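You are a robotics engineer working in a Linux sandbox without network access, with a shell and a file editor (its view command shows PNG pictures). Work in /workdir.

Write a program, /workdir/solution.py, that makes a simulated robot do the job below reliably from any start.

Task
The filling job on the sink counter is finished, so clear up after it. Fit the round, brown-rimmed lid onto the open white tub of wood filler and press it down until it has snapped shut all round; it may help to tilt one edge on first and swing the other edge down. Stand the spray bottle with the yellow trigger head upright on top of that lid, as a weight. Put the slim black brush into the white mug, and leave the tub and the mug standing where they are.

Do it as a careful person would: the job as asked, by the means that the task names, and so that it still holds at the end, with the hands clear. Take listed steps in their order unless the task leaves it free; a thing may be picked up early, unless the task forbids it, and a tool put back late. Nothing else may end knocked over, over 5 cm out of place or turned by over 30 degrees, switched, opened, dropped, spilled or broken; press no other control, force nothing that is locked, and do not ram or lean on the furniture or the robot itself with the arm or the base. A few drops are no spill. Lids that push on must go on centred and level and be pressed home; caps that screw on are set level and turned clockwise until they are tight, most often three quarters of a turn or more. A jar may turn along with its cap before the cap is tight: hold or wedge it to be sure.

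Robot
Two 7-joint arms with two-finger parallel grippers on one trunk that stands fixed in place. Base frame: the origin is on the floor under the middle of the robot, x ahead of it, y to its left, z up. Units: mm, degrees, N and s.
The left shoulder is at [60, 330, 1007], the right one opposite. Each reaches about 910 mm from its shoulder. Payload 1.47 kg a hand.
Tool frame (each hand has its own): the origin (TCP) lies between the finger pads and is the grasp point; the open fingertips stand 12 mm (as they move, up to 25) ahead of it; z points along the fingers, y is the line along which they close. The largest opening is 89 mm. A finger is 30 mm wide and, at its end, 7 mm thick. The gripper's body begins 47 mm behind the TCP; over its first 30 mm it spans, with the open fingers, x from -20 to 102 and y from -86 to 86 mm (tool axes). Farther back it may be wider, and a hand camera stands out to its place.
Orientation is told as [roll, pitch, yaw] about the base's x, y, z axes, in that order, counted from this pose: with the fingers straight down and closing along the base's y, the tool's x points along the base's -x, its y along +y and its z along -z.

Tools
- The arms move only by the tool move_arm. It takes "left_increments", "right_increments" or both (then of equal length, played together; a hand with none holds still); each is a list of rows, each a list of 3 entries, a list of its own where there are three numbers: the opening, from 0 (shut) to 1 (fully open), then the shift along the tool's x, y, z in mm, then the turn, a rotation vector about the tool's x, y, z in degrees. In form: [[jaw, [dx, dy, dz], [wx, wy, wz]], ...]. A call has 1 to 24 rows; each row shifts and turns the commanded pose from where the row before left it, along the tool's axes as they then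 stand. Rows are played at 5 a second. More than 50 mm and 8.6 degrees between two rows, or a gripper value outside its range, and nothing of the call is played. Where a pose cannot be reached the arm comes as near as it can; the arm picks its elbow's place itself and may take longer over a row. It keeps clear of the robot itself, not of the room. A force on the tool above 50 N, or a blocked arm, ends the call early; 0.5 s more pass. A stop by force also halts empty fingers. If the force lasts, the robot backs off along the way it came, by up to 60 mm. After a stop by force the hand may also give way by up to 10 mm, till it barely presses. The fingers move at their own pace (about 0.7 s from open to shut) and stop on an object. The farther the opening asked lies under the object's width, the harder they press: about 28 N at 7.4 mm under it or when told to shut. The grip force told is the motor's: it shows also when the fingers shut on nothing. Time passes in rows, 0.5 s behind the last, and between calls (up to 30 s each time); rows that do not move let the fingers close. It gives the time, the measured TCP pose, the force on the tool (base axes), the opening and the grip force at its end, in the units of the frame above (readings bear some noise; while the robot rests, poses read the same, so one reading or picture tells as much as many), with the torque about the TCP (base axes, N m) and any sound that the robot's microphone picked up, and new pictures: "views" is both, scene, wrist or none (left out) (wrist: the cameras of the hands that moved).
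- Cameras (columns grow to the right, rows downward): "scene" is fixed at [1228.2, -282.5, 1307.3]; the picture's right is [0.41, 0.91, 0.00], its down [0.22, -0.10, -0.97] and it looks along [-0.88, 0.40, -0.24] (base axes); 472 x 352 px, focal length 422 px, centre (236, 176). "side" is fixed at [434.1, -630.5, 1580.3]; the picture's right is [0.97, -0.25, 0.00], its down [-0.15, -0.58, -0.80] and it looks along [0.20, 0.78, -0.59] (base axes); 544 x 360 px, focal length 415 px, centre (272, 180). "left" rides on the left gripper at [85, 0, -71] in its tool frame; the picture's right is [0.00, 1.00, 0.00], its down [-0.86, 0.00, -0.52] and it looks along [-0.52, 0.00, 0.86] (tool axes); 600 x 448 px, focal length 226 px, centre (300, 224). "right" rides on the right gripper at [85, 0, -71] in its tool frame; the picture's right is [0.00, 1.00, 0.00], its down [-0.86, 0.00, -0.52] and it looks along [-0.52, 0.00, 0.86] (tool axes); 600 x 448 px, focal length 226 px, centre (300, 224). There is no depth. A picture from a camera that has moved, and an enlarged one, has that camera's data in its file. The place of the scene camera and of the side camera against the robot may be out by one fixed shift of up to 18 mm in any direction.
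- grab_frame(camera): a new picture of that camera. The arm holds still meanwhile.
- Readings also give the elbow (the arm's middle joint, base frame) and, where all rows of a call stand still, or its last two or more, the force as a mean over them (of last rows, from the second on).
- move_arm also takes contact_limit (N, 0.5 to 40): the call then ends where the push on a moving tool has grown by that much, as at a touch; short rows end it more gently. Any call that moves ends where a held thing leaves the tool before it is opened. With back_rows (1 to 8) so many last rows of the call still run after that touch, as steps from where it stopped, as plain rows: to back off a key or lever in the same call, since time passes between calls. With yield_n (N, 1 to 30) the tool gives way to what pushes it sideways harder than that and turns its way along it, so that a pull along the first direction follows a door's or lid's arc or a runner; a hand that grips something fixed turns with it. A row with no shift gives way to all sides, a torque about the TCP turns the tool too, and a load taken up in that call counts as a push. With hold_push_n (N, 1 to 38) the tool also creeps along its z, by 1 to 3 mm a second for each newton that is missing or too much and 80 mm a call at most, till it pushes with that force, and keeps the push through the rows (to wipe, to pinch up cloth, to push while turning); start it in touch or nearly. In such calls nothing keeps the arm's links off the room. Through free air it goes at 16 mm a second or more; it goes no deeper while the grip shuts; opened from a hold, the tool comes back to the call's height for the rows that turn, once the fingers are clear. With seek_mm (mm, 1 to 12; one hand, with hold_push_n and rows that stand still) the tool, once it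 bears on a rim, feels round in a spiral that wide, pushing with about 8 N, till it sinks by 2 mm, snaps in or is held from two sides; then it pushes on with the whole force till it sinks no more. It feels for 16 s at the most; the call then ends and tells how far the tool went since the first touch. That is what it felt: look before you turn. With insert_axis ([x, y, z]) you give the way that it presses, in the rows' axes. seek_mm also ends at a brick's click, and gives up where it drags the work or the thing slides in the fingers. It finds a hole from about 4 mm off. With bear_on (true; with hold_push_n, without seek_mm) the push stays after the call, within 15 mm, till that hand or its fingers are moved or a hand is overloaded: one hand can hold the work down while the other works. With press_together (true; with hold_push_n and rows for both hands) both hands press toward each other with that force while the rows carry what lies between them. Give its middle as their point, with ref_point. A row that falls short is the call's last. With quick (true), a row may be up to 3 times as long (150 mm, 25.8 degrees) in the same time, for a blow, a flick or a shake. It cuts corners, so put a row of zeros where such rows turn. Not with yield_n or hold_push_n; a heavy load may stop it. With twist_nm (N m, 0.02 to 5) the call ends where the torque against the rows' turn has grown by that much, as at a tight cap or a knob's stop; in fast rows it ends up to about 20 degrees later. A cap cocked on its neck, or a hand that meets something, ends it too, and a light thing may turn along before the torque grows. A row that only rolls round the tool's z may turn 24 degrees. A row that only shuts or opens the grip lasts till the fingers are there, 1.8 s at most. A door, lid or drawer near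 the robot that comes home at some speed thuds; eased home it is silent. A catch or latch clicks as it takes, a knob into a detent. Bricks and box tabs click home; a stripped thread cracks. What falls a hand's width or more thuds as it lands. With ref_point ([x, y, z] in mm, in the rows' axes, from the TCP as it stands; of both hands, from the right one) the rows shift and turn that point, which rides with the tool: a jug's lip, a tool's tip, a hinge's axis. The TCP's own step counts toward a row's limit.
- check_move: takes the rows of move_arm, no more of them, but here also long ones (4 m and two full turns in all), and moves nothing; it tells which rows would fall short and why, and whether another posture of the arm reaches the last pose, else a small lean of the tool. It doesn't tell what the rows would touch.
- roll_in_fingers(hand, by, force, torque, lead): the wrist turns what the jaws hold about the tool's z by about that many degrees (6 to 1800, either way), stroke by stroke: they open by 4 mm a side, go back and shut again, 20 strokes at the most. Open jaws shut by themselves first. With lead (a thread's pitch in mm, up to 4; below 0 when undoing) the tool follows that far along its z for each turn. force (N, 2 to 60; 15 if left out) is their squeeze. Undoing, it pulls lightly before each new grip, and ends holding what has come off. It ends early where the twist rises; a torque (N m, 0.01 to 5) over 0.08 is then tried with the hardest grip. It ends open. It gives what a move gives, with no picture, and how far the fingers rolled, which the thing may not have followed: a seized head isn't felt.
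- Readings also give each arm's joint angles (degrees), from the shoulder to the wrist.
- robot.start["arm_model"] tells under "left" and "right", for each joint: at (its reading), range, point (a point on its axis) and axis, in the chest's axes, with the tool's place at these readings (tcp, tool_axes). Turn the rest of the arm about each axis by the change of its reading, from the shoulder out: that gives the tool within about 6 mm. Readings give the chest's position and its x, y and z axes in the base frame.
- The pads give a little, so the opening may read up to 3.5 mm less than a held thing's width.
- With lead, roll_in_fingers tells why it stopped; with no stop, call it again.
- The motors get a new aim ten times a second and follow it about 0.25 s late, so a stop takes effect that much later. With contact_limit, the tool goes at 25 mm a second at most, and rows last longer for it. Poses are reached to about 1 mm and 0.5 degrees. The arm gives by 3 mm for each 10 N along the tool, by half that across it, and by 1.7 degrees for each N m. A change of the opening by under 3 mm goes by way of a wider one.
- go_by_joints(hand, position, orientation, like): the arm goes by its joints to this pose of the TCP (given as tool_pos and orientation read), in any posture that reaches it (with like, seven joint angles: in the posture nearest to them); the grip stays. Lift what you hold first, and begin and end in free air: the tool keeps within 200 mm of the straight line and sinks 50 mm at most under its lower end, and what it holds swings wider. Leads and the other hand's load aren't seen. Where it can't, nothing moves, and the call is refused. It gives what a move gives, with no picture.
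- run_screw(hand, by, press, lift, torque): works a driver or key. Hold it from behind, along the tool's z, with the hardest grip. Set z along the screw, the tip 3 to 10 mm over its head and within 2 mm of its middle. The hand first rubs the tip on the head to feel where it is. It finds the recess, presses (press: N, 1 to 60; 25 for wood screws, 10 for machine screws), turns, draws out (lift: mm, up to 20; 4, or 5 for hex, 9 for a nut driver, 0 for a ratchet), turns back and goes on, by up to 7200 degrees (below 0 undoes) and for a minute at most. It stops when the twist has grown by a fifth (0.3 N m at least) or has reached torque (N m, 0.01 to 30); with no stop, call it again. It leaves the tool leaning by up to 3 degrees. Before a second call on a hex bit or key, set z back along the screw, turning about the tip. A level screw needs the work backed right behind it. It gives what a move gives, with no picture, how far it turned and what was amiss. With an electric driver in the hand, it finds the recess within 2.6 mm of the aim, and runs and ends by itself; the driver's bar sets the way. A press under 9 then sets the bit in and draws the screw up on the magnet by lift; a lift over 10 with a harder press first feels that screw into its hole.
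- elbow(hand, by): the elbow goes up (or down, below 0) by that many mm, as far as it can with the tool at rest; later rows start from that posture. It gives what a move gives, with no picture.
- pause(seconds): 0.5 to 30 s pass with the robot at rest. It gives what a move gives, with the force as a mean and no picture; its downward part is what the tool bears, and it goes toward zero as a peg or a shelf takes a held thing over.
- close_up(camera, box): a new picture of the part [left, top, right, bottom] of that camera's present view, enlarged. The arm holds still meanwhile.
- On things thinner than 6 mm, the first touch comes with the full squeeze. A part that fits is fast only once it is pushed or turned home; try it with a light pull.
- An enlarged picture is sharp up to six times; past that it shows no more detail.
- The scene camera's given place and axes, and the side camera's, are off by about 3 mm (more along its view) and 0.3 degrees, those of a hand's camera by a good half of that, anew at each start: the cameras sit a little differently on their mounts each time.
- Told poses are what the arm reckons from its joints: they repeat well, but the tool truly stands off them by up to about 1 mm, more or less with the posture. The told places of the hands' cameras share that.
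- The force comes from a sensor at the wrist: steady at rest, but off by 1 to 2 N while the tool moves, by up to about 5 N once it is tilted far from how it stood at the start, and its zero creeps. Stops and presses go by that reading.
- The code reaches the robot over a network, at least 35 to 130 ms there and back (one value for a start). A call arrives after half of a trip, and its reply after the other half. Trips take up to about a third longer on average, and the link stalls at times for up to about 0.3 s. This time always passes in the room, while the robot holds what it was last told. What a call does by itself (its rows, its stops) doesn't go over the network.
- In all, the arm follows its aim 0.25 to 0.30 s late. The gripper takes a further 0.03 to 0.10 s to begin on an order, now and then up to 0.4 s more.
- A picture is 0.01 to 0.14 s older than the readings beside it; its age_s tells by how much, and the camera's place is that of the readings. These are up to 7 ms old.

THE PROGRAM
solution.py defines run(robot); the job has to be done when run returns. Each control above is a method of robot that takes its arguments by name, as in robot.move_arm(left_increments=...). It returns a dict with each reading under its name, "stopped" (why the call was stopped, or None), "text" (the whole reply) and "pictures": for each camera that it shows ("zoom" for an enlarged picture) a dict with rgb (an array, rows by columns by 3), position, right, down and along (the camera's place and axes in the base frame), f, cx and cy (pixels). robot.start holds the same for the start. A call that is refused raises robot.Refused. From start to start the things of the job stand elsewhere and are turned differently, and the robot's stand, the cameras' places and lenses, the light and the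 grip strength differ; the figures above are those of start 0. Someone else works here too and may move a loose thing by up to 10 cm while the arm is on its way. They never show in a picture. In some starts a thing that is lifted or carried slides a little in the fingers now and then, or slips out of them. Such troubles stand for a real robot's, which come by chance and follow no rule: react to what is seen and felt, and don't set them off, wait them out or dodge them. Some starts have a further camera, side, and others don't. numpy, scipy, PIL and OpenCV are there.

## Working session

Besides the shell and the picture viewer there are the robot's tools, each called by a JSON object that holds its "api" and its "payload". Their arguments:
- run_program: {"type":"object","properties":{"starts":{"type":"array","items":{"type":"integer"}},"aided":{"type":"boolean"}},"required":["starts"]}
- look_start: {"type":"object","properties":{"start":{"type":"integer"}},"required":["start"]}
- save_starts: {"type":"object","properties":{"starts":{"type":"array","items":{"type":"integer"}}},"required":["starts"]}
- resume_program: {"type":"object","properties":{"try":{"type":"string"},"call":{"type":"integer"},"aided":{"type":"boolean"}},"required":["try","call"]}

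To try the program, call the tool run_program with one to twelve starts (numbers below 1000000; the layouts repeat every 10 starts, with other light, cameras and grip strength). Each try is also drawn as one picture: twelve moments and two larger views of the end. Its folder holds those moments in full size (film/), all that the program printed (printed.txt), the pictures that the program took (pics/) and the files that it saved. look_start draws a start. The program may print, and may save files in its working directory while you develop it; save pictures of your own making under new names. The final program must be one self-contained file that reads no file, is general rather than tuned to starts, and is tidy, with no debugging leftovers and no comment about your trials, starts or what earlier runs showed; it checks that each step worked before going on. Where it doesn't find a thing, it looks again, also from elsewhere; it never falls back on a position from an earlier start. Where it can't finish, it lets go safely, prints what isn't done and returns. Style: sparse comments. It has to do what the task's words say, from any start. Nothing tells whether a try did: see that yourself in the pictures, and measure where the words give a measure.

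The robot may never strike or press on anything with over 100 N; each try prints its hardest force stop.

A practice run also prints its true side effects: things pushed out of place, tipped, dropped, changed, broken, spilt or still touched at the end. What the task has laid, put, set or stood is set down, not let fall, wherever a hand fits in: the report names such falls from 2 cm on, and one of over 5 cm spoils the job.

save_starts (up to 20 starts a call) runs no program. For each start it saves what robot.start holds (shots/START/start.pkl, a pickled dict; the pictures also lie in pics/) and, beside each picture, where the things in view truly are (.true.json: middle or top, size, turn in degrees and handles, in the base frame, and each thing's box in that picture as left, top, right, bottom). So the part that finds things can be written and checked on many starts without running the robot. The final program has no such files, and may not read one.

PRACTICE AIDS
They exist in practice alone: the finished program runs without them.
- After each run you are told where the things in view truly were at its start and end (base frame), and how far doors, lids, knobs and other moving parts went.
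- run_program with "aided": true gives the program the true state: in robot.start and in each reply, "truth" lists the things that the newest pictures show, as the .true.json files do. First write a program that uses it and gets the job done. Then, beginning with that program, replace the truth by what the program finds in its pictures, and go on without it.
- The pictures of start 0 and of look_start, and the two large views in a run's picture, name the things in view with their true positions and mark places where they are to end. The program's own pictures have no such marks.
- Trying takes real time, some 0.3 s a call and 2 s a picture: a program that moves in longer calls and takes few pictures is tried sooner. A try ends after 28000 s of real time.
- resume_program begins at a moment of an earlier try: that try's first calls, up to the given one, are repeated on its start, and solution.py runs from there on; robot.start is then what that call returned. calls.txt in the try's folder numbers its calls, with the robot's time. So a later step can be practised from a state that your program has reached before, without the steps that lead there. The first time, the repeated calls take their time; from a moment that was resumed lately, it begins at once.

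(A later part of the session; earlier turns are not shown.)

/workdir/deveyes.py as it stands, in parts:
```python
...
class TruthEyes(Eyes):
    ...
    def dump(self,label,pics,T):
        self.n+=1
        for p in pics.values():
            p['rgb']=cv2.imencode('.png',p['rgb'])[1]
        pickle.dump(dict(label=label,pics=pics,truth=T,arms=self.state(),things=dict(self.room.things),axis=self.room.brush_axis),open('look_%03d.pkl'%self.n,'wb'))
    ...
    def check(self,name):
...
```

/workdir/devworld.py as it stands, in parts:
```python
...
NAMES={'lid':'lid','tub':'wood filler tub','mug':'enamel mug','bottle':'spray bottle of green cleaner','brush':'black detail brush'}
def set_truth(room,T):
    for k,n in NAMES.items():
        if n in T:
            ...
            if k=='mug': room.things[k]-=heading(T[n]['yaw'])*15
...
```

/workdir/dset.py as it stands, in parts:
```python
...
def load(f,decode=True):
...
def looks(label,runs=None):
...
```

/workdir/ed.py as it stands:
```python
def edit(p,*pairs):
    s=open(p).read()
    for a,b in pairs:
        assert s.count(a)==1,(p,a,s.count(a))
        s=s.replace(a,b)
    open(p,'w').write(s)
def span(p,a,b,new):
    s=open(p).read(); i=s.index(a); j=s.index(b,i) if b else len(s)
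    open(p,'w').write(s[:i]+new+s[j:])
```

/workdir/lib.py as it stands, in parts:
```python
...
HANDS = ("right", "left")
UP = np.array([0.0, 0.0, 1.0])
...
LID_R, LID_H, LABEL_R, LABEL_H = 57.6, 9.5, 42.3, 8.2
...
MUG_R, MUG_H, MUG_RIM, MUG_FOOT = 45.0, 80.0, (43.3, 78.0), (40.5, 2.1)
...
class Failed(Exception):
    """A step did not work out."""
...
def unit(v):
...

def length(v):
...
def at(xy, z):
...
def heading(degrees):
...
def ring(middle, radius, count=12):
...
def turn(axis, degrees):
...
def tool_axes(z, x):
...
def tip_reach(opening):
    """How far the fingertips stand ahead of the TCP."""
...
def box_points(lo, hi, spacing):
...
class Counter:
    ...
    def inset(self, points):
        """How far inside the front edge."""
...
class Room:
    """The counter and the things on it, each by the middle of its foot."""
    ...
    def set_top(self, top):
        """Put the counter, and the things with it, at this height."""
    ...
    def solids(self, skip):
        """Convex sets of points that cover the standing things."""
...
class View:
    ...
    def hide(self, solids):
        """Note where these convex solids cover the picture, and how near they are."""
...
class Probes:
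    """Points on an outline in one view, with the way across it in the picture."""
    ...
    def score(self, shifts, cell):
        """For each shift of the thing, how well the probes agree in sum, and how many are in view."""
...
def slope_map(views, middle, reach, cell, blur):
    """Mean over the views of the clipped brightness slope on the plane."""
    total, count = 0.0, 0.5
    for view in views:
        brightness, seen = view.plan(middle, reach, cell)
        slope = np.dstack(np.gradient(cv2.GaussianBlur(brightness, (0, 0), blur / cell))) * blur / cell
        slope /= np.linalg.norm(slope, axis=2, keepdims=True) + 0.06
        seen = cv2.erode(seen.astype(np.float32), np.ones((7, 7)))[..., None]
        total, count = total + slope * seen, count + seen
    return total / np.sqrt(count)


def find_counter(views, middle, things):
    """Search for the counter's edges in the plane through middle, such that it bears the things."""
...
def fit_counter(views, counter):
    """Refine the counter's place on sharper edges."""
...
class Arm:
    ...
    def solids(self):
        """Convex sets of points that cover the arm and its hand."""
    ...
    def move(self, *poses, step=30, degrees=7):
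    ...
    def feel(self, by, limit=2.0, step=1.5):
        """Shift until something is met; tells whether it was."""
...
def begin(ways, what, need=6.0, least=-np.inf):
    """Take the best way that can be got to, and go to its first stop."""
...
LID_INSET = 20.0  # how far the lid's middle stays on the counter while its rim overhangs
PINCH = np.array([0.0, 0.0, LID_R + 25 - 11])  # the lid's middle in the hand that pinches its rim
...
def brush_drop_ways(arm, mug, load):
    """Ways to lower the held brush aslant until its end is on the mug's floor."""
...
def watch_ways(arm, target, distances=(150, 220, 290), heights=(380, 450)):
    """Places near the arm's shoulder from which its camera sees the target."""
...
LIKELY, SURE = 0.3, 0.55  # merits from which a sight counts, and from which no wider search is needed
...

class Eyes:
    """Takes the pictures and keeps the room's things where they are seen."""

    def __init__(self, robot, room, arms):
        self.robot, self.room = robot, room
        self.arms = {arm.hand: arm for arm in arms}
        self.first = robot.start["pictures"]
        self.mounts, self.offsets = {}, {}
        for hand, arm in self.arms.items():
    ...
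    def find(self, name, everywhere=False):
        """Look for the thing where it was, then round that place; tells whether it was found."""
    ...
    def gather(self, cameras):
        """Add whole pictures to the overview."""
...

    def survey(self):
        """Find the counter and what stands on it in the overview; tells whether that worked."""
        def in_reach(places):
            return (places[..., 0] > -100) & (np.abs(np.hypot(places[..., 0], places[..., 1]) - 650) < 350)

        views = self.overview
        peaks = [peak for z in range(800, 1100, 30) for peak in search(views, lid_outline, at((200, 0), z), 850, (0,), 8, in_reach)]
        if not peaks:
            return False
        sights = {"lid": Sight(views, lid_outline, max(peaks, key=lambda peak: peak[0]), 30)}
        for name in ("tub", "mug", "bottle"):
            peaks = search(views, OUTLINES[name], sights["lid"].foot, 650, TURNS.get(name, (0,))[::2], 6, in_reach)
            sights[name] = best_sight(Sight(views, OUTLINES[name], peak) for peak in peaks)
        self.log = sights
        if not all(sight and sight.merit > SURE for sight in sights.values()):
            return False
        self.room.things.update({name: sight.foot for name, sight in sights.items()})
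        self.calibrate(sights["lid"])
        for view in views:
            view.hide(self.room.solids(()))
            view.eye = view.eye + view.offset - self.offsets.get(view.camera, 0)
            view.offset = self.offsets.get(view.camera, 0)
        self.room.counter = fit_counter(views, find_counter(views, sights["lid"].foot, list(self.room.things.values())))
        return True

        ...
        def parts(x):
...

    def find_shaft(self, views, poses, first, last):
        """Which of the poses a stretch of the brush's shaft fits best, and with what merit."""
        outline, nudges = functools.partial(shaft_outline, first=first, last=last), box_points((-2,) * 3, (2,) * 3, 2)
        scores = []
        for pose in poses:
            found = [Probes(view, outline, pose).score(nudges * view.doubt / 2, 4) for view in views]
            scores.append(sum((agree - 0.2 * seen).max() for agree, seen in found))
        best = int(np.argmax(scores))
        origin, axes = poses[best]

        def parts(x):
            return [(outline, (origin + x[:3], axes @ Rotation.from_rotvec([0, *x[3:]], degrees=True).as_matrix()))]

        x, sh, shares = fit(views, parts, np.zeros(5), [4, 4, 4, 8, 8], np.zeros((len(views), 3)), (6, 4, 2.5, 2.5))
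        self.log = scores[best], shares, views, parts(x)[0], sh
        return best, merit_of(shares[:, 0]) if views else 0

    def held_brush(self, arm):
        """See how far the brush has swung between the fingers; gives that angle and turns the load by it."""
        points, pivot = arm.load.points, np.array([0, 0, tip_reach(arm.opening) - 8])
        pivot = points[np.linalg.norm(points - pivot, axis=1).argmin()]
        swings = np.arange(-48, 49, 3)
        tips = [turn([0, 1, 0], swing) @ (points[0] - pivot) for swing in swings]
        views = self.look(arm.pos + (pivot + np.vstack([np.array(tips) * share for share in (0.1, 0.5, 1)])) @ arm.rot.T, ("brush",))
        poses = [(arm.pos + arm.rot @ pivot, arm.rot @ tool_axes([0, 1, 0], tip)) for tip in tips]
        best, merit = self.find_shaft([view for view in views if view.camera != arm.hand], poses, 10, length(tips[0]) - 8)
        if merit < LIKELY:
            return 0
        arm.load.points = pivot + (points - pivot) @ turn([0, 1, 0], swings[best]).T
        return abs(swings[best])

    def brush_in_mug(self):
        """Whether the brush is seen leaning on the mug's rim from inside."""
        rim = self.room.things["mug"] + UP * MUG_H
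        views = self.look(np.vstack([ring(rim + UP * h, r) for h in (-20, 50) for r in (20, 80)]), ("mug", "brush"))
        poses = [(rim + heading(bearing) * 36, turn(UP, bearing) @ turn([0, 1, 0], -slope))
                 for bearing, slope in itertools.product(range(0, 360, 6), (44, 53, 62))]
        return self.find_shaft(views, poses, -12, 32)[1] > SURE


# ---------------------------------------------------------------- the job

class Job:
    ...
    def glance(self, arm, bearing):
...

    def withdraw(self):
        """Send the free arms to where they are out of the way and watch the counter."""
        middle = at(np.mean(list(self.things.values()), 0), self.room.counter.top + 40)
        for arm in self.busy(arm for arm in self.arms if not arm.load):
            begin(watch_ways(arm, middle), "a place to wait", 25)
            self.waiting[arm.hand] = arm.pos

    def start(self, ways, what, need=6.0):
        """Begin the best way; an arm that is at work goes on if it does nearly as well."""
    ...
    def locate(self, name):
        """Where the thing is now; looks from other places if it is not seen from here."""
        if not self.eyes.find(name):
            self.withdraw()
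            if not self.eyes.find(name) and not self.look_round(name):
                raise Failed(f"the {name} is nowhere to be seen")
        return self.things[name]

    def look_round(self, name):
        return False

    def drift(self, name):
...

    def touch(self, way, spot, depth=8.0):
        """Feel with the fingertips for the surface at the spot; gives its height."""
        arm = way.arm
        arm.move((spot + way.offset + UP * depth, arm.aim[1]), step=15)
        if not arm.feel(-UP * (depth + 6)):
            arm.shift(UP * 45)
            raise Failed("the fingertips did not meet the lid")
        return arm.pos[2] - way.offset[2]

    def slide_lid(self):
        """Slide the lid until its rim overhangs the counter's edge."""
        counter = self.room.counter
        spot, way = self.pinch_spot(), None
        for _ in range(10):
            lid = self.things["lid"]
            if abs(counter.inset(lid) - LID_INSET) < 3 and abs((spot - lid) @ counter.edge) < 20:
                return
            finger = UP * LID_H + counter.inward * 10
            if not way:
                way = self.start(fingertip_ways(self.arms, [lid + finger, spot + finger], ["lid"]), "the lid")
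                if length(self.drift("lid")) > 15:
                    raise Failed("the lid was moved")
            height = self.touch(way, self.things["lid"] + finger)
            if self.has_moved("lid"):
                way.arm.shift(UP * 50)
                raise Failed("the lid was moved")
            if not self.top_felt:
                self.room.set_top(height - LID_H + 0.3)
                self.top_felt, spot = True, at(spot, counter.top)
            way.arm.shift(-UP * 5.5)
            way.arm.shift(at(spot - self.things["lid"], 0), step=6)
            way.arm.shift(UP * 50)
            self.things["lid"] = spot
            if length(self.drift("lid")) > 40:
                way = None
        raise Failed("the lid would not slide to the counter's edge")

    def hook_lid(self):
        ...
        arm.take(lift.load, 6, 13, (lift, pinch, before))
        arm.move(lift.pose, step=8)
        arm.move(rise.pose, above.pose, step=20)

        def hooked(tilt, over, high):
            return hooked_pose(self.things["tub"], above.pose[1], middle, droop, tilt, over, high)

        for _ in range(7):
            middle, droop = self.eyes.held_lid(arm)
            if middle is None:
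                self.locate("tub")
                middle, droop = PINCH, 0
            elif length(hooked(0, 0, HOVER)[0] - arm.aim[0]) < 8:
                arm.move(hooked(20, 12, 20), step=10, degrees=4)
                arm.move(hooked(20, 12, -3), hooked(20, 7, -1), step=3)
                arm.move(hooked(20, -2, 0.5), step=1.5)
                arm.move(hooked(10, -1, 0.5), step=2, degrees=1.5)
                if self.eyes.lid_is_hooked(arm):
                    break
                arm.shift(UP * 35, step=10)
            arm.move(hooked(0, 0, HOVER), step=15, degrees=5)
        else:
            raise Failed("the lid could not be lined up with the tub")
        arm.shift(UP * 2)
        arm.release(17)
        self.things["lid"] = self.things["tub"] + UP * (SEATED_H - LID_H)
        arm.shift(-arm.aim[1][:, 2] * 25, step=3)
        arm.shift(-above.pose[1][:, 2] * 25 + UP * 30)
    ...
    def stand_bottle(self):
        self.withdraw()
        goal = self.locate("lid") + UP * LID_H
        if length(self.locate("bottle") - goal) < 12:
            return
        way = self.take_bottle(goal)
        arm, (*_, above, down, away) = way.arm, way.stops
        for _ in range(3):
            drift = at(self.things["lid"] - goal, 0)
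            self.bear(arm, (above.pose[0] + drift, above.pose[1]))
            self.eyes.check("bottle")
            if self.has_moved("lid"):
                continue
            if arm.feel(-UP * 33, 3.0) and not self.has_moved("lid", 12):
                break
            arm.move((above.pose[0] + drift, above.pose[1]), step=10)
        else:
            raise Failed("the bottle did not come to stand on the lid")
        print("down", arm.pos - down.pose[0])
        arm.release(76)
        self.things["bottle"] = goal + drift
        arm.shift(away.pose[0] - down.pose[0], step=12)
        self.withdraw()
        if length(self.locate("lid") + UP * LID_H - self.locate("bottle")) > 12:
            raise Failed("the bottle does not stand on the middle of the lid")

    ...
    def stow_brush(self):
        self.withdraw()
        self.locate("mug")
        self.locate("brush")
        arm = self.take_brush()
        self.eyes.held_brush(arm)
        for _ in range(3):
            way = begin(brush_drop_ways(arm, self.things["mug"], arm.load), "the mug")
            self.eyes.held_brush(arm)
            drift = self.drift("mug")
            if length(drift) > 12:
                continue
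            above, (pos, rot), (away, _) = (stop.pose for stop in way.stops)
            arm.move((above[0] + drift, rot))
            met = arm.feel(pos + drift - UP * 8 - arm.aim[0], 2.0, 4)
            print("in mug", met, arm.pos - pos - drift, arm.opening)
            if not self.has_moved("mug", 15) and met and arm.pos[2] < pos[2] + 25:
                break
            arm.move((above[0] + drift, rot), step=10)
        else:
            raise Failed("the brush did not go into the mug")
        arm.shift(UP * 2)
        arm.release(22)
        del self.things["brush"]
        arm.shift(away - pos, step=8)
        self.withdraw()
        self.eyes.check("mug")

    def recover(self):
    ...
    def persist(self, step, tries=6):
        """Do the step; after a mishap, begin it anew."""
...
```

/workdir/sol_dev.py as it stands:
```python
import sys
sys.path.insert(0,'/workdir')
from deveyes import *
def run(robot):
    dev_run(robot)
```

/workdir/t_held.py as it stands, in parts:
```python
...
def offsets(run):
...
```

View /workdir/pics/m_mug.png

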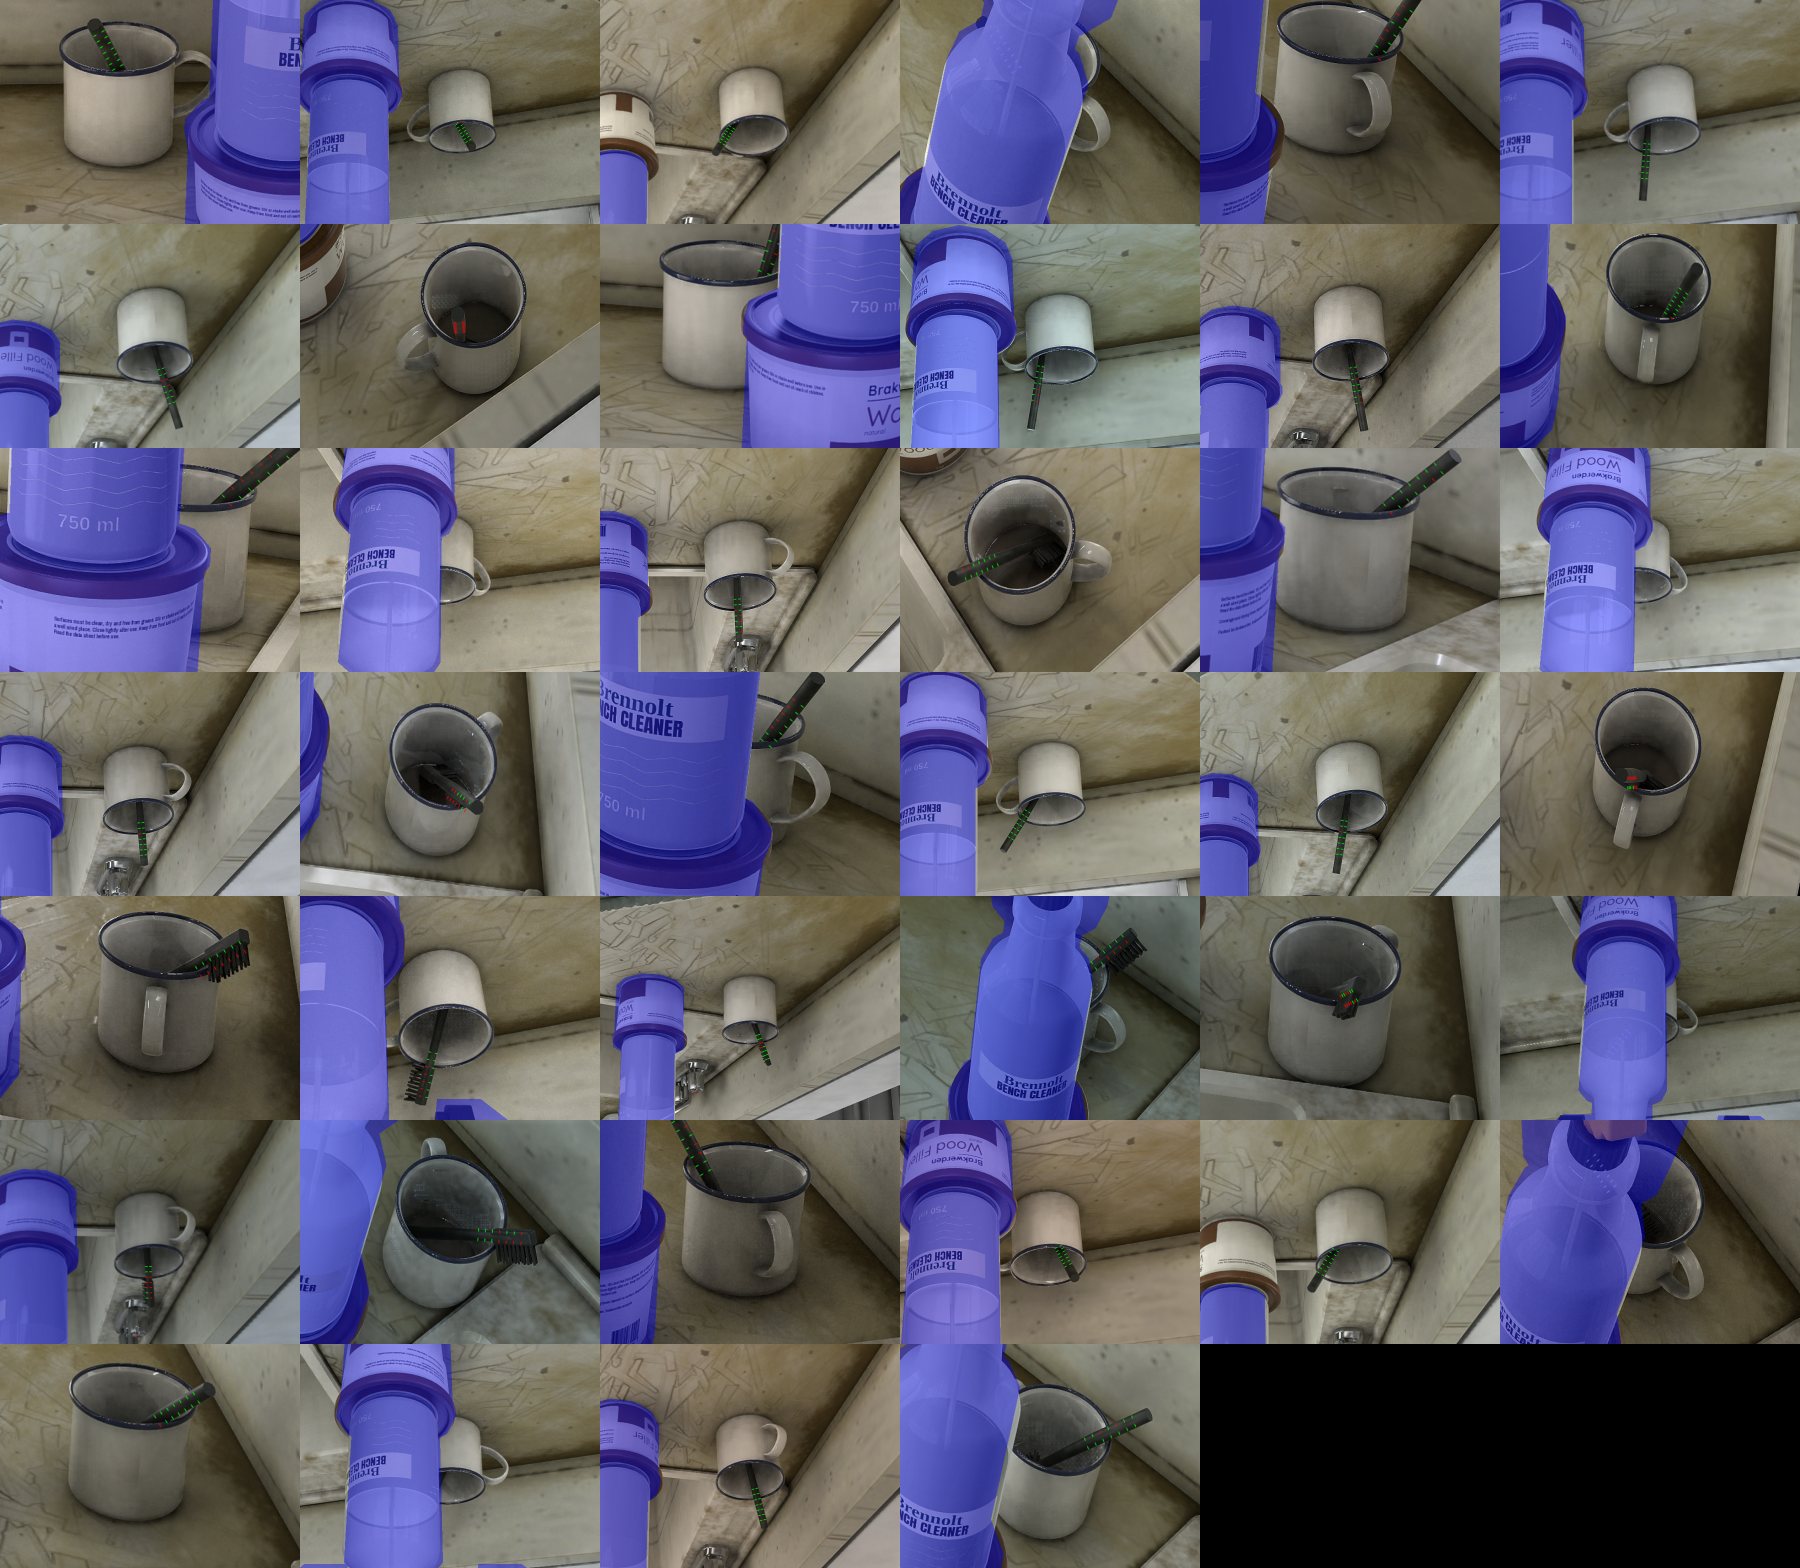

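```bash
cd /workdir && python - <<'EOF'
from ed import *
span('/workdir/src/f_eyes.py','    def find_shaft(',None,'''    def held_brush(self, arm):
        """See how far the brush has swung between the fingers; gives that angle and turns the load by it."""
        points = arm.load.points
        axis = unit(points[0] - points[-1])
        pivot = points[0] + axis * (([0, 0, tip_reach(arm.opening) - 5] - points[0]) @ axis)
        swings = np.arange(-48, 49, 3)
        tips = np.array([turn([0, 1, 0], swing) @ (points[0] - pivot) for swing in swings])
        views = self.look(arm.pos + (pivot + np.vstack([tips * 0.1, tips * 0.5, tips])) @ arm.rot.T, ("brush",))
        poses = [(arm.pos + arm.rot @ pivot, arm.rot @ tool_axes([0, 1, 0], tip)) for tip in tips]
        scores = shaft_scores([view for view in views if view.camera != arm.hand], poses, 10, length(tips[0]) - 8)
        scores -= np.minimum(0.02 * np.abs(swings), 0.2)
        swing = swings[scores.argmax()] if scores.max() > 0.35 else 0
        arm.load.points = pivot + (points - pivot) @ turn([0, 1, 0], swing).T
        self.log = scores.max(), swing
        return abs(swing)

    def brush_in_mug(self):
        """Whether the brush is seen leaning on the mug's rim from inside."""
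        rim = self.room.things["mug"] + UP * MUG_H
        views = self.look(np.vstack([ring(rim + UP * h, r) for h in (-20, 50) for r in (20, 80)]), ("mug", "brush"))
        poses = [(rim + heading(bearing) * 36, turn(UP, bearing) @ turn([0, 1, 0], -slope))
                 for bearing, slope in itertools.product(range(0, 360, 6), (40, 48, 56, 64))]
        self.log = shaft_scores(views, poses, -12, 32).max()
        return self.log > 0.9
''')
edit('/workdir/src/f_eyes.py',('''class Eyes:''','''def shaft_scores(views, poses, first, last):
    """How well a stretch of the brush's shaft shows at each pose."""
    outline, nudges = functools.partial(shaft_outline, first=first, last=last), box_points((-1, -1, -1), (1, 1, 1), 1)
    scores = np.zeros(len(poses))
    for view, (i, pose) in itertools.product(views, enumerate(poses)):
        agree, seen = Probes(view, outline, pose).score(nudges * view.doubt, 4)
        scores[i] += (agree - 0.2 * seen).max()
    return scores


class Eyes:'''))
edit('/workdir/src/g_job.py',
('''    def withdraw(self):''','''    def survey(self):
        """Look about until the counter and the things on it are found."""
        for i, bearings in enumerate(((-55, 35), (10, -25), (-90, 70), (-25, 5))):
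            for arm, bearing in zip(self.arms, bearings):
                self.glance(arm, bearing)
            self.eyes.gather(HANDS)
            if i > 0 and self.eyes.survey():
                break
        else:
            raise Failed("the lid, the tub, the mug and the bottle are not all to be seen")
        self.withdraw()
        self.eyes.gather(HANDS)
        self.eyes.place_counter()
        for name in ("tub", "mug", "bottle", "brush"):
            self.eyes.find(name)

    def withdraw(self):'''),
('''            if not self.eyes.find(name) and not self.look_round(name):''','''            if not self.eyes.find(name, everywhere=True) and not self.look_round(lambda: self.eyes.find(name, everywhere=True)):'''),
('''    def look_round(self, name):
        return False
''','''    def look_round(self, found):
        """Look at the counter from further places until found() says so."""
        counter, seen = self.room.counter, False
        for v, arm in itertools.product((300, 480, 120), self.arms):
            try:
                begin(watch_ways(arm, counter.corner + counter.axes @ [-80, v, 0], (360, 440, 520)), "a place to look from", 25)
            except Failed:
                continue
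            seen = found()
            self.withdraw()
            if seen:
                break
        return seen
'''),
('''    def touch(self, way, spot, depth=8.0):
        """Feel with the fingertips for the surface at the spot; gives its height."""
        arm = way.arm
        arm.move((spot + way.offset + UP * depth, arm.aim[1]), step=15)
        if not arm.feel(-UP * (depth + 6)):''','''    def touch(self, way, spot, above=8.0, below=6.0):
        """Feel with the fingertips for the surface at the spot; gives its height."""
        arm = way.arm
        arm.move((spot + way.offset + UP * above, arm.aim[1]), step=15)
        if not arm.feel(-UP * (above + below)):'''),
('''            height = self.touch(way, self.things["lid"] + finger)
''','''            height = self.touch(way, self.things["lid"] + finger, *(() if self.top_felt else (18, 14)))
'''),
('''                self.room.set_top(height - LID_H + 0.3)
                self.top_felt, spot = True, at(spot, counter.top)
''','''                self.room.set_top(height - LID_H + 0.3)
                self.eyes.place_counter()
                self.top_felt, counter = True, self.room.counter
                spot = at(spot + counter.inward * (LID_INSET - counter.inset(spot)), counter.top)
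'''),
('''                if self.eyes.lid_is_hooked(arm):
                    break
''','''                middle, droop = self.eyes.held_lid(arm)
                if middle is not None and length((hooked(10, -1, 0.5)[0] - arm.aim[0])[:2]) < 8:
                    break
                middle, droop = PINCH, 0
'''),
('''            self.eyes.check("bottle")
''',''),
('''        self.eyes.held_brush(arm)
        for _ in range(3):
            way = begin(brush_drop_ways(arm, self.things["mug"], arm.load), "the mug")
            self.eyes.held_brush(arm)
            drift = self.drift("mug")
            if length(drift) > 12:
                continue
''','''        for _ in range(5):
            way = begin(brush_drop_ways(arm, self.things["mug"], arm.load), "the mug")
            swing, drift = self.eyes.held_brush(arm), self.drift("mug")
            if swing > 4 or length(drift) > 12:
                continue
'''),
('''        self.eyes.check("mug")
''','''        self.locate("mug")
        if not self.eyes.brush_in_mug() and not self.look_round(self.eyes.brush_in_mug):
            raise Failed("the brush is not seen in the mug")
'''),
)
edit('/workdir/src/f_eyes.py',('''        for view in views:
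            view.hide(self.room.solids(()))
            view.eye = view.eye + view.offset - self.offsets.get(view.camera, 0)
            view.offset = self.offsets.get(view.camera, 0)
        self.room.counter = fit_counter(views, find_counter(views, sights["lid"].foot, list(self.room.things.values())))
        return True
''','''        for view in views:
            view.hide(self.room.solids(()))
            view.eye = view.eye - self.offsets.get(view.camera, 0)
        self.room.counter = find_counter(views, sights["lid"].foot, list(self.room.things.values()))
        return True

    def place_counter(self):
        self.room.counter = fit_counter(self.overview, self.room.counter)
'''))
open('/workdir/src/h_run.py','w').write('''

def run(robot):
    job = Job(robot)
    try:
        job.survey()
    except Failed as trouble:
        print(f"Nothing is done: {trouble}.")
        return
    steps = {"the lid is not shut": job.close_tub, "the bottle is not on the lid": job.stand_bottle,
             "the brush is not in the mug": job.stow_brush}
    for missing, step in steps.items():
        if not job.persist(step):
            print(f"Not done: {missing}.")
''')
EOF
./build.sh; cat > devlog.py <<'EOF'
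"""Development wrapper: logs what the real eyes find against the truth (aided) and dumps the looks."""
import sys,os,pickle,time
sys.path.insert(0,'/workdir')
import lib
from devworld import *
LOG=open('log.txt','w')
def log(*a): print(*a,file=LOG,flush=True)
class Spy:
    def __init__(s,robot): s._r=robot; s.start=robot.start; s.Refused=robot.Refused; s.T={}; s.fresh={}; s.clock=0; s.n=0; s.pics=[]; s.take(robot.start)
    def take(s,rep):
        t={t['name']:t for t in rep.get('truth') or []}; s.T.update(t); s.fresh.update(t); s.clock=rep.get('clock',s.clock)
    def __getattr__(s,k):
        f=getattr(s._r,k)
        def g(**kw):
            rep=f(**kw); s.take(rep); s.n+=1
            if k in('close_up','grab_frame'): s.pics.append((kw['camera'],dict(list(rep['pictures'].values())[0])))
            heard=rep['text'].partition('heard:')[2].split('\n')[0]
            if heard: log('    heard',s.n,heard)
            if rep.get('stopped') and 'contact_limit' not in kw: log('    STOP',s.n,rep['stopped'])
            return rep
        return g
def foot(t,name):
    r=Room(); set_truth(r,{NAMES[name]:t}); p=r.things[name]
    if name=='lid': p[2]=t['centre'][2]-4.7
    return p
class LogEyes(Eyes):
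    k=0
    def look(self,points,skip):
        self.robot.pics=[]; views=Eyes.look(self,points,skip); self.k+=1
        pics={c:{**p,'rgb':cv2.imencode('.jpg',p['rgb'],[1,93])[1]} for c,p in self.robot.pics}
        state={h:dict(pos=a.pos,rot=a.rot,opening=a.opening,posture=a.posture,load=a.load and (a.load.name,a.load.points)) for h,a in self.arms.items()}
        pickle.dump(dict(label=skip[0],pics=pics,truth=dict(self.robot.fresh),arms=state,things=dict(self.room.things),axis=self.room.brush_axis,offsets=dict(self.offsets),counter=(self.room.counter.corner,self.room.counter.degrees)),open('look_%03d.pkl'%self.k,'wb'))
        return views
    def spot(self,name,views,middle,reach):
        t0=time.process_time(); s=Eyes.spot(self,name,views,middle,reach); t=self.robot.fresh.get(NAMES[name]); self.robot.fresh={}
        err=''
        if s and t:
            e=s.foot-foot(t,name); err='err %s%s'%(e,' BAD' if length(e)>7 and s.merit>LIKELY else '')+(' yaw %.0f'%((s.degrees-t['yaw']+180)%360-180) if name=='brush' else '')+(' tilt %d'%t['tilt'] if t['tilt']>1 else '')
        log('  %.0fs #%d L%d'%(self.robot.clock,self.robot.n,self.k),name,reach,s and '%s moved %.0f merit %.2f'%(s.foot,length((s.foot-middle)[:2]),s.merit),s and ' '.join('%s%d/%d'%(v.camera[:2],q[1]*100,q[0]*100) for v,q in zip(views,s.shares)),err,'%.1fs'%(time.process_time()-t0))
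        return s
    def survey(self):
        self.log={}; ok=Eyes.survey(self)
        for k,s in self.log.items():
            t=self.robot.T.get(NAMES[k]); log('survey',k,s and (s.foot,round(s.merit,2),t and s.foot-foot(t,k)))
        log('offsets',self.offsets); return ok
    def place_counter(self):
        Eyes.place_counter(self); log('counter',self.room.counter.corner,round(self.room.counter.degrees,1))
    def held_lid(self,arm):
        self.robot.fresh={}; r=Eyes.held_lid(self,arm); x,sh,vs,parts,_=self.log; T=self.robot.fresh; err=''
        if x is not None and 'lid' in T and NAMES['tub'] in T:
            (o,(p,R)),_=parts(x); tub=foot(T[NAMES['tub']],'tub'); err='rel err %s true rel %s tilt %d'%((p+R[:,2]*LID_H/2-at(x[4:],self.room.counter.top))-(T['lid']['centre']-tub),T['lid']['centre']-tub,T['lid']['tilt'])
        log('  %.0fs #%d L%d'%(self.robot.clock,self.robot.n,self.k),'held_lid',r[0] is not None,x,x is not None and ' '.join('%s%d/%d,%d/%d'%(v.camera[:2],*(q[:,::-1].ravel()*100)) for v,q in zip(vs,sh)),err); return r
    def held_brush(self,arm):
        self.robot.fresh={}; r=Eyes.held_brush(self,arm); t=self.robot.fresh.get(NAMES['brush'])
        log('  %.0fs #%d L%d'%(self.robot.clock,self.robot.n,self.k),'held_brush %.2f %d'%self.log,t and (t['centre']-arm.pos)@arm.rot-arm.load.points[3]); return r
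    def brush_in_mug(self):
        r=Eyes.brush_in_mug(self); log('  %.0fs #%d L%d'%(self.robot.clock,self.robot.n,self.k),'brush_in_mug',r,'%.2f'%self.log); return r
def dev_run(robot):
    spy=Spy(robot); lib.Eyes=LogEyes
    def both(*a):
        log('>> %.0fs #%d'%(spy.clock,spy.n),*a)
        if not (a and isinstance(a[0],str) and a[0] in ('rim','pressed','swing','down','brush','in mug')): print('%.0fs #%d'%(spy.clock,spy.n),*a)
    lib.print=both
    pickle.dump({k:v for k,v in robot.start.items() if k!='pictures'},open('start.pkl','wb'))
    lib.run(spy); print('end %.0fs'%spy.clock,spy.n,'calls')
EOF
cat > solution.py <<'EOF'
import sys
sys.path.insert(0,'/workdir')
from devlog import dev_run
def run(robot):
    dev_run(robot)
EOF
cp solution.py sol_dev.py; python -c "import lib"; python -m pyflakes lib.py 2>/dev/null | head
```

```text
(no output)
```

{"api": "run_program", "payload": {"starts": [20,21,24,27], "aided": true}}

```text
start 20: the program ran to its end; ended at 515 s after 337 calls; force stops 0; side effects: none; picture: runs/025_start20/film.png
truly, at the start (base frame, mm): wood filler tub middle [685.0, -110.0, 990.0], turned 163.0 degrees; spray bottle of green cleaner middle [663.0, 207.0, 1064.0], turned -45.0 degrees; lid middle [581.0, -213.0, 950.0], turned -45.0 degrees; black detail brush middle [638.0, 60.0, 949.0], turned -123.0 degrees; enamel mug middle [768.0, 24.0, 985.0], turned -45.0 degrees; spray trigger middle [642.0, 228.0, 1196.0], turned to -0.0 degrees (shut 0.0, open 18.0); spray head middle [657.0, 213.0, 1100.0], turned -45.0 degrees
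truly, at the end (base frame, mm): wood filler tub middle [685.0, -109.0, 990.0], turned 164.0 degrees; spray bottle of green cleaner middle [684.0, -109.0, 1157.0], turned -52.0 degrees; lid middle [685.0, -109.0, 1033.0], turned -45.0 degrees; black detail brush middle [773.0, 43.0, 1004.0], turned -175.0 degrees; enamel mug middle [768.0, 24.0, 985.0], turned -45.0 degrees; spray trigger middle [667.0, -86.0, 1289.0], turned to -0.0 degrees (shut 0.0, open 18.0); spray head middle [680.0, -103.0, 1193.0], turned -52.0 degrees
truly, parts that move: spray trigger turns from 0 (shut) to 18 (open) degrees: -0 at the start, -0 to -0 on the way, -0 at the end; swing spout turns from -35 (shut) to 70 (open) degrees: 0 at the start, 0 to 0 on the way, 0 at the end; hot tap turns from 0 (shut) to 85 (open) degrees: 0 at the start, 0 to 0 on the way, 0 at the end; cold tap turns from 0 (shut) to 85 (open) degrees: 0 at the start, 0 to 0 on the way, 0 at the end
427s #267 the brush was moved
end 512s 336 calls

start 21: the program did not end by itself; ended at 246 s after 107 calls; force stops 0; side effects: filler tub/cap is still touched; picture: runs/025_start21/film.png
truly, at the start (base frame, mm): wood filler tub middle [685.0, -174.0, 990.0], turned -143.0 degrees; spray bottle of green cleaner middle [617.0, 182.0, 1064.0], turned -45.0 degrees; lid middle [535.0, -238.0, 950.0], turned -45.0 degrees; black detail brush middle [571.0, -26.0, 949.0], turned 65.0 degrees; enamel mug middle [723.0, -1.0, 985.0], turned -45.0 degrees; spray trigger middle [597.0, 202.0, 1196.0], turned to -0.0 degrees (shut 0.0, open 18.0); spray head middle [612.0, 187.0, 1100.0], turned -45.0 degrees
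truly, at the end (base frame, mm): wood filler tub middle [683.0, -174.0, 990.0], turned -143.0 degrees; spray bottle of green cleaner middle [617.0, 182.0, 1064.0], turned -45.0 degrees; lid middle [684.0, -174.0, 1037.0], turned -47.0 degrees; black detail brush middle [571.0, -26.0, 949.0], turned 65.0 degrees; enamel mug middle [723.0, -1.0, 985.0], turned -45.0 degrees; swing spout middle [989.0, -323.0, 1069.0], turned to 0.0 degrees (shut -35.0, open 70.0); hot tap middle [1026.0, -248.0, 999.0], turned to 0.0 degrees (shut 0.0, open 85.0); spray trigger middle [597.0, 202.0, 1196.0], turned to -0.0 degrees (shut 0.0, open 18.0); spray head middle [612.0, 187.0, 1100.0], turned -45.0 degrees
truly, parts that move: spray trigger turns from 0 (shut) to 18 (open) degrees: -0 at the start, -0 to -0 on the way, -0 at the end; swing spout turns from -35 (shut) to 70 (open) degrees: 0 at the start, 0 to 0 on the way, 0 at the end; hot tap turns from 0 (shut) to 85 (open) degrees: 0 at the start, 0 to 0 on the way, 0 at the end; cold tap turns from 0 (shut) to 85 (open) degrees: 0 at the start, 0 to 0 on the way, 0 at the end

start 24: the simulator could not run this start; take another

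start 27: the simulator could not run this start; take another
```

```bash
cd /workdir && ls runs/025_start21 runs/025_start24 | head -50; cat runs/025_start20/log.txt | cut -c1-220; echo; tail -12 runs/025_start21/log.txt | cut -c1-220; cat runs/025_start21/printed.txt; tail -3 runs/025_start21/calls.txt; free -m; df -h /workdir /tmp; du -sh runs
```

```text
runs/025_start21:
calls.txt
film
film.png
log.txt
look_001.pkl
look_002.pkl
look_003.pkl
look_004.pkl
look_005.pkl
look_006.pkl
look_007.pkl
look_008.pkl
look_009.pkl
look_010.pkl
look_011.pkl
look_012.pkl
look_013.pkl
look_014.pkl
look_015.pkl
pics
printed.txt
solution.py
start.pkl

runs/025_start24:
log.txt
pics
printed.txt
solution.py
start.pkl
survey lid (array([ 579.7, -213.8,  945.6]), 4.49, array([-1.3, -0.8,  0.3]))
survey tub (array([ 684.8, -110.7,  945.6]), 3.22, array([-0.2, -0.7,  0.6]))
survey mug (array([759.5,  35.7, 945.6]), 3.13, array([2.1, 1.1, 0.6]))
survey bottle (array([667. , 210.3, 945.6]), 1.79, array([4. , 3.3, 0.6]))
offsets {'scene': array([-9.6, -3.2,  5.2]), 'side': array([-9.9, -3.7,  4.7])}
counter [ 436.4 -319.6  945.6] -45.3
  13s #16 L1 tub 16 [ 685.8 -110.7  945.6] moved 1 merit 2.48 sc98/100 ri96/100 le91/100 si81/100 err [ 0.8 -0.7  0.6] 0.4s
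  13s #20 L2 mug 16 [757.7  34.1 945.6] moved 2 merit 2.20 sc66/77 ri92/100 le89/100 si85/100 err [ 0.3 -0.5  0.6] 0.2s
  13s #24 L3 bottle 16 [665.  207.8 945.6] moved 3 merit 0.62 sc24/100 ri47/90 le40/100 si64/100 err [2.  0.8 0.6] 0.3s
  13s #28 L4 brush 380 [645.3  56.5 950.3] moved 123 merit 2.20 sc21/21 ri95/100 le100/100 si100/100 err [-0.3 -2.7  0.3] yaw 1 37.7s
  13s #32 L5 brush 16 [644.9  56.4 950.3] moved 0 merit 1.26 sc14/24 ri79/100 le60/100 si68/100 err [-0.7 -2.8  0.3] yaw 1 0.5s
  13s #36 L6 lid 16 [ 580.9 -213.9  945.6] moved 1 merit 2.47 sc90/100 ri89/100 le94/100 si91/100 err [-0.1 -0.9  0.3] 0.1s
  13s #40 L7 tub 16 [ 686.1 -110.4  945.6] moved 0 merit 2.45 sc98/100 ri96/100 le92/100 si77/100 err [ 1.1 -0.4  0.6] 0.3s
  67s #47 L8 lid 16 [ 581.1 -213.9  945.6] moved 0 merit 2.18 sc91/100 ri71/83 le93/100 si69/75 err [ 0.1 -0.9  0.3] 0.1s
  74s #53 L9 lid 16 [ 581.2 -214.   945.6] moved 0 merit 1.82 sc79/85 ri63/75 le80/83 si48/55 err [ 0.2 -1.   0.3] 0.2s
counter [ 437.8 -316.3  944.5] -46.0
  84s #60 L10 lid 16 [ 485.  -194.6  944.5] moved 4 merit 2.38 sc95/100 ri75/83 le95/97 si79/81 err [-0.  -1.6 -0.8] 0.1s
  90s #66 L11 lid 16 [ 485.3 -194.5  944.5] moved 0 merit 1.99 sc83/85 ri67/77 le79/81 si61/61 err [ 0.3 -1.5 -0.8] 0.1s
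  95s #73 L12 lid 16 [ 482.2 -195.8  944.5] moved 1 merit 2.37 sc95/100 ri73/83 le97/97 si79/81 err [ 0.2 -0.8 -0.8] 0.2s
  104s #80 L13 lid 16 [ 482.1 -194.8  944.5] moved 1 merit 2.64 sc95/100 ri89/100 le100/100 si97/100 err [ 0.1  0.2 -0.8] 0.1s
  108s #85 L14 lid 16 [ 481.7 -194.6  944.5] moved 1 merit 2.44 sc97/100 ri85/100 le81/81 si93/100 err [-0.3  0.4 -0.8] 0.1s
  117s #92 L15 held_lid True [  -1.7    0.7   70.9    2.5  685.8 -109.6] sc82/93,98/100 ri60/64,89/96 le63/63,44/57 si82/100,46/100 rel err [-0.5 -0.7 -0.3] true rel [  1.   1. 141.] tilt 2
  190s #100 L16 held_lid True [  -1.3   -0.1   71.5    2.6  685.1 -109.4] sc82/93,67/100 ri61/68,75/84 le49/55,37/53 si93/93,34/100 rel err [0.5 0.9 0. ] true rel [ 1. -2. 99.] tilt 10
  235s #111 L17 lid 16 [ 684.2 -109.4 1027. ] moved 1 merit 1.76 sc66/74 ri69/100 le89/100 si58/87 err [ 0.2 -0.4 -2.3] 0.2s
>> 260s #123 rim [92.6 92.2 92.5 92.4]
    heard 126  snap
>> 308s #153 pressed [90.9 90.8 90.6 90.7 90.9] [1, 0]
  312s #159 L18 lid 16 [ 684.9 -109.7 1027. ] moved 1 merit 2.19 sc68/74 ri89/100 le92/100 si81/100 err [-0.1 -0.7 -1.3] 0.2s
  312s #163 L19 bottle 16 [665.4 208.5 944.5] moved 1 merit 0.89 sc36/100 ri53/100 le46/100 si71/100 err [ 2.4  1.5 -0.5] 0.3s
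  331s #173 L20 bottle 16 [664.2 207.1 944.5] moved 2 merit 0.75 sc23/60 ri35/100 le51/100 si72/100 err [ 1.2  0.1 -0.5] 0.3s
  336s #179 L21 bottle 16 [664.  208.2 944.5] moved 1 merit 0.59 sc19/56 ri33/100 le46/100 si65/100 err [ 1.   1.2 -0.5] 0.3s
  340s #184 L22 bottle 16 [664.  209.  944.5] moved 2 merit 0.69 sc19/47 ri36/100 le45/100 si71/100 err [ 1.   2.  -0.5] 0.3s
  346s #189 L23 bottle 16 [663.3 209.  944.5] moved 2 merit 0.47 sc14/41 ri19/89 le45/100 si62/100 err [ 0.3  2.  -0.5] 0.3s
  346s #193 L24 bottle 130 [662.2 209.5 944.5] moved 3 merit 0.94 sc18/31 ri19/91 le59/100 si88/100 err [-0.8  2.5 -0.5] 3.4s
  346s #197 L25 bottle 16 [662.1 211.4 944.5] moved 2 merit 0.76 sc13/25 ri39/93 le53/100 si66/100 err [-0.9  4.4 -0.5] 0.3s
>> 363s #202 swing [-0.6 -1.6  0. ] True 50.8
>> 366s #204 swing [-0.5 -1.8  0. ] True 50.8
>> 369s #206 swing [-0.5 -3.5  0. ] True 50.8
>> 372s #208 swing [-0.3 -3.5  0. ] True 50.8
>> 375s #210 swing [-0.3 -3.5  0. ] True 50.8
>> 378s #212 swing [-1.9 -3.6  0. ] True 50.8
  378s #216 L26 lid 16 [ 686.7 -108.3 1027. ] moved 2 merit 1.08 sc57/74 ri0/0 le75/100 si57/100 err [ 1.7  0.7 -1.3] 0.2s
  384s #221 L27 lid 16 [ 686.9 -108.5 1027. ] moved 2 merit 0.91 sc48/74 ri0/5 le68/100 si57/100 err [ 1.9  0.5 -1.3] 0.2s
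>> 384s #221 down [0.2 0.1 1.3]
  400s #232 L28 lid 16 [ 685.2 -109.9 1027. ] moved 0 merit 1.38 sc40/45 ri67/75 le55/63 si48/66 err [ 0.2 -0.9 -1.3] 0.2s
  400s #236 L29 bottle 16 [ 686.9 -108.4 1036.5] moved 2 merit 0.54 sc28/100 ri46/100 le35/100 si62/100 err [ 2.9  0.6 -1.5] 0.2s
  400s #240 L30 bottle 130 [ 685.8 -108.5 1036.5] moved 1 merit 0.89 sc63/100 ri58/100 le24/100 si60/100 err [ 1.8  0.5 -1.5] 3.6s
  400s #244 L31 bottle 16 [ 686.3 -108.3 1036.5] moved 0 merit 0.64 sc28/100 ri51/100 le35/100 si67/100 err [ 2.3  0.7 -1.5] 0.2s
  400s #248 L32 mug 16 [758.1  34.4 944.5] moved 1 merit 1.98 sc49/56 ri79/86 le87/100 si85/100 err [ 0.7 -0.2 -0.5] 0.2s
  400s #252 L33 brush 16 [645.8  56.9 949.2] moved 1 merit 1.39 sc14/24 ri87/100 le60/100 si73/100 err [ 0.2 -2.3 -0.8] yaw 1 0.5s
  427s #259 L34 brush 16 [630.5  56.6 949.2] moved 15 merit 0.03 sc16/26 ri29/82 le19/100 si9/63 err [36.9 55.5 -0.8] yaw 179 0.4s
  427s #263 L35 brush 130 [590.8  -2.3 949.2] moved 81 merit 1.34 sc58/73 ri88/100 le48/73 si17/17 err [-2.8 -3.4 -0.8] yaw 0 7.4s
  427s #267 L36 brush 16 [591.   -2.3 949.2] moved 0 merit 0.92 sc23/70 ri80/100 le50/73 si17/19 err [-2.6 -3.4 -0.8] yaw 0 0.4s
>> 427s #267 the brush was moved
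  448s #273 L37 mug 16 [758.2  34.2 944.5] moved 0 merit 2.00 sc50/56 ri78/86 le86/100 si88/100 err [ 0.8 -0.4 -0.5] 0.2s
  448s #277 L38 brush 16 [593.5  -2.4 949.2] moved 3 merit 1.25 sc24/70 ri82/100 le58/100 si70/100 err [-0.1 -3.5 -0.8] yaw 0 0.4s
  460s #284 L39 brush 16 [592.4  -3.7 949.2] moved 2 merit 1.36 sc25/70 ri80/100 le74/97 si53/58 err [-1.2 -4.8 -0.8] yaw -0 0.4s
  464s #289 L40 brush 16 [592.3  -3.9 949.2] moved 0 merit 1.21 sc23/70 ri64/85 le77/92 si43/46 err [-1.3 -5.  -0.8] yaw -0 0.4s
  470s #296 L41 brush 16 [592.6  -3.7 949.2] moved 0 merit 1.10 sc35/65 ri61/82 le65/85 si29/39 err [-1.  -4.8 -0.8] yaw -0 0.4s
>> 470s #296 brush (1, 118, 0, 0, -1) left [ 0.2 -0.3  0.9]
  483s #304 L42 held_brush 1.04 0 [ 1.  -6.6  0.6]
  483s #307 L43 mug 16 [756.4  32.1 944.5] moved 3 merit 1.30 sc49/56 ri78/86 si69/82 err [-1.  -2.5 -0.5] 0.1s
>> 494s #310 in mug True [ 1.9 -1.1 -2.5] 8.7
  494s #314 L44 mug 16 [754.9  31.9 944.5] moved 2 merit 0.47 sc31/40 ri38/42 le0/0 si25/78 err [-2.5 -2.7 -0.5] 0.2s
  494s #318 L45 mug 130 [756.   32.2 944.5] moved 0 merit 1.00 sc45/49 ri39/42 le0/1 si65/78 err [-1.4 -2.4 -0.5] 0.4s
  494s #322 L46 mug 16 [754.8  31.8 944.5] moved 1 merit 0.45 sc29/40 ri38/42 le0/0 si25/78 err [-2.6 -2.8 -0.5] 0.2s
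  512s #332 L47 mug 16 [758.2  33.8 944.5] moved 2 merit 1.84 sc41/56 ri76/86 le84/100 si83/100 err [ 0.8 -0.8 -0.5] 0.2s
  512s #336 L48 brush_in_mug True 1.99

  24s #37 L5 brush 16 [564.1 -25.  946.9] moved 0 merit 1.41 sc43/100 ri73/100 le66/100 si77/100 err [ 0.7  1.3 -3.1] yaw 1 0.4s
  24s #41 L6 lid 16 [ 535.4 -238.9  942.2] moved 1 merit 2.73 sc97/100 ri97/100 le97/100 si100/100 err [ 0.4 -0.9 -3.1] 0.1s
  24s #45 L7 tub 16 [ 685.2 -175.2  942.2] moved 0 merit 2.54 sc98/100 ri94/100 le86/100 si95/100 err [ 0.2 -1.2 -2.8] 0.3s
  76s #51 L8 lid 16 [ 534.7 -238.3  942.2] moved 1 merit 2.36 sc85/87 ri75/83 le97/100 si83/83 err [-0.3 -0.3 -3.1] 0.1s
  82s #57 L9 lid 16 [ 534.6 -238.2  942.2] moved 0 merit 1.99 sc70/73 ri65/75 le84/85 si69/69 err [-0.4 -0.2 -3.1] 0.1s
counter [ 434.9 -386.8  944.8] -45.4
  91s #64 L10 lid 16 [ 486.4 -229.3  944.8] moved 3 merit 2.34 sc87/89 ri73/83 le98/100 si81/83 err [-0.6 -0.3 -0.5] 0.1s
  99s #71 L11 lid 16 [ 487.4 -230.2  944.8] moved 1 merit 2.55 sc99/100 ri79/100 le95/100 si100/100 err [ 0.4 -1.2 -0.5] 0.1s
  104s #76 L12 lid 16 [ 487.2 -230.2  944.8] moved 1 merit 2.42 sc99/100 ri79/100 le77/79 si100/100 err [ 0.2 -1.2 -0.5] 0.1s
  113s #83 L13 held_lid True [   0.2    0.7   72.8    3.3  686.3 -175.8] sc89/100,88/100 ri72/72,88/100 le65/65,66/79 si86/100,73/100 rel err [-0.3  0.4 -0.5] true rel [  0.  -1. 141.] tilt 3
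  126s #91 L14 held_lid True [   0.5    0.    73.1    3.   683.9 -175.2] sc85/93,61/100 ri45/66,69/87 le58/63,44/64 si95/100,37/100 rel err [-0.3 -0.2  0. ] true rel [  2.   0. 100.] tilt 10
  236s #105 L15 lid 16 [ 683.9 -175.1 1027.3] moved 0 merit 0.81 sc40/72 ri37/96 le45/100 si65/90 err [-0.1 -0.1 -5. ] tilt 3 0.2s
105 239.3 s close_up
106 241.5 s move_arm
107 245.5 s move_arm
               total        used        free      shared  buff/cache   available
Mem:            3984         371        3570          13         264        3613
Swap:              0           0           0
Filesystem      Size  Used Avail Use% Mounted on
/dev/vda        252G  3.2G   79G   4% /
/dev/vda        252G  3.2G   79G   4% /
1.7G	runs
```

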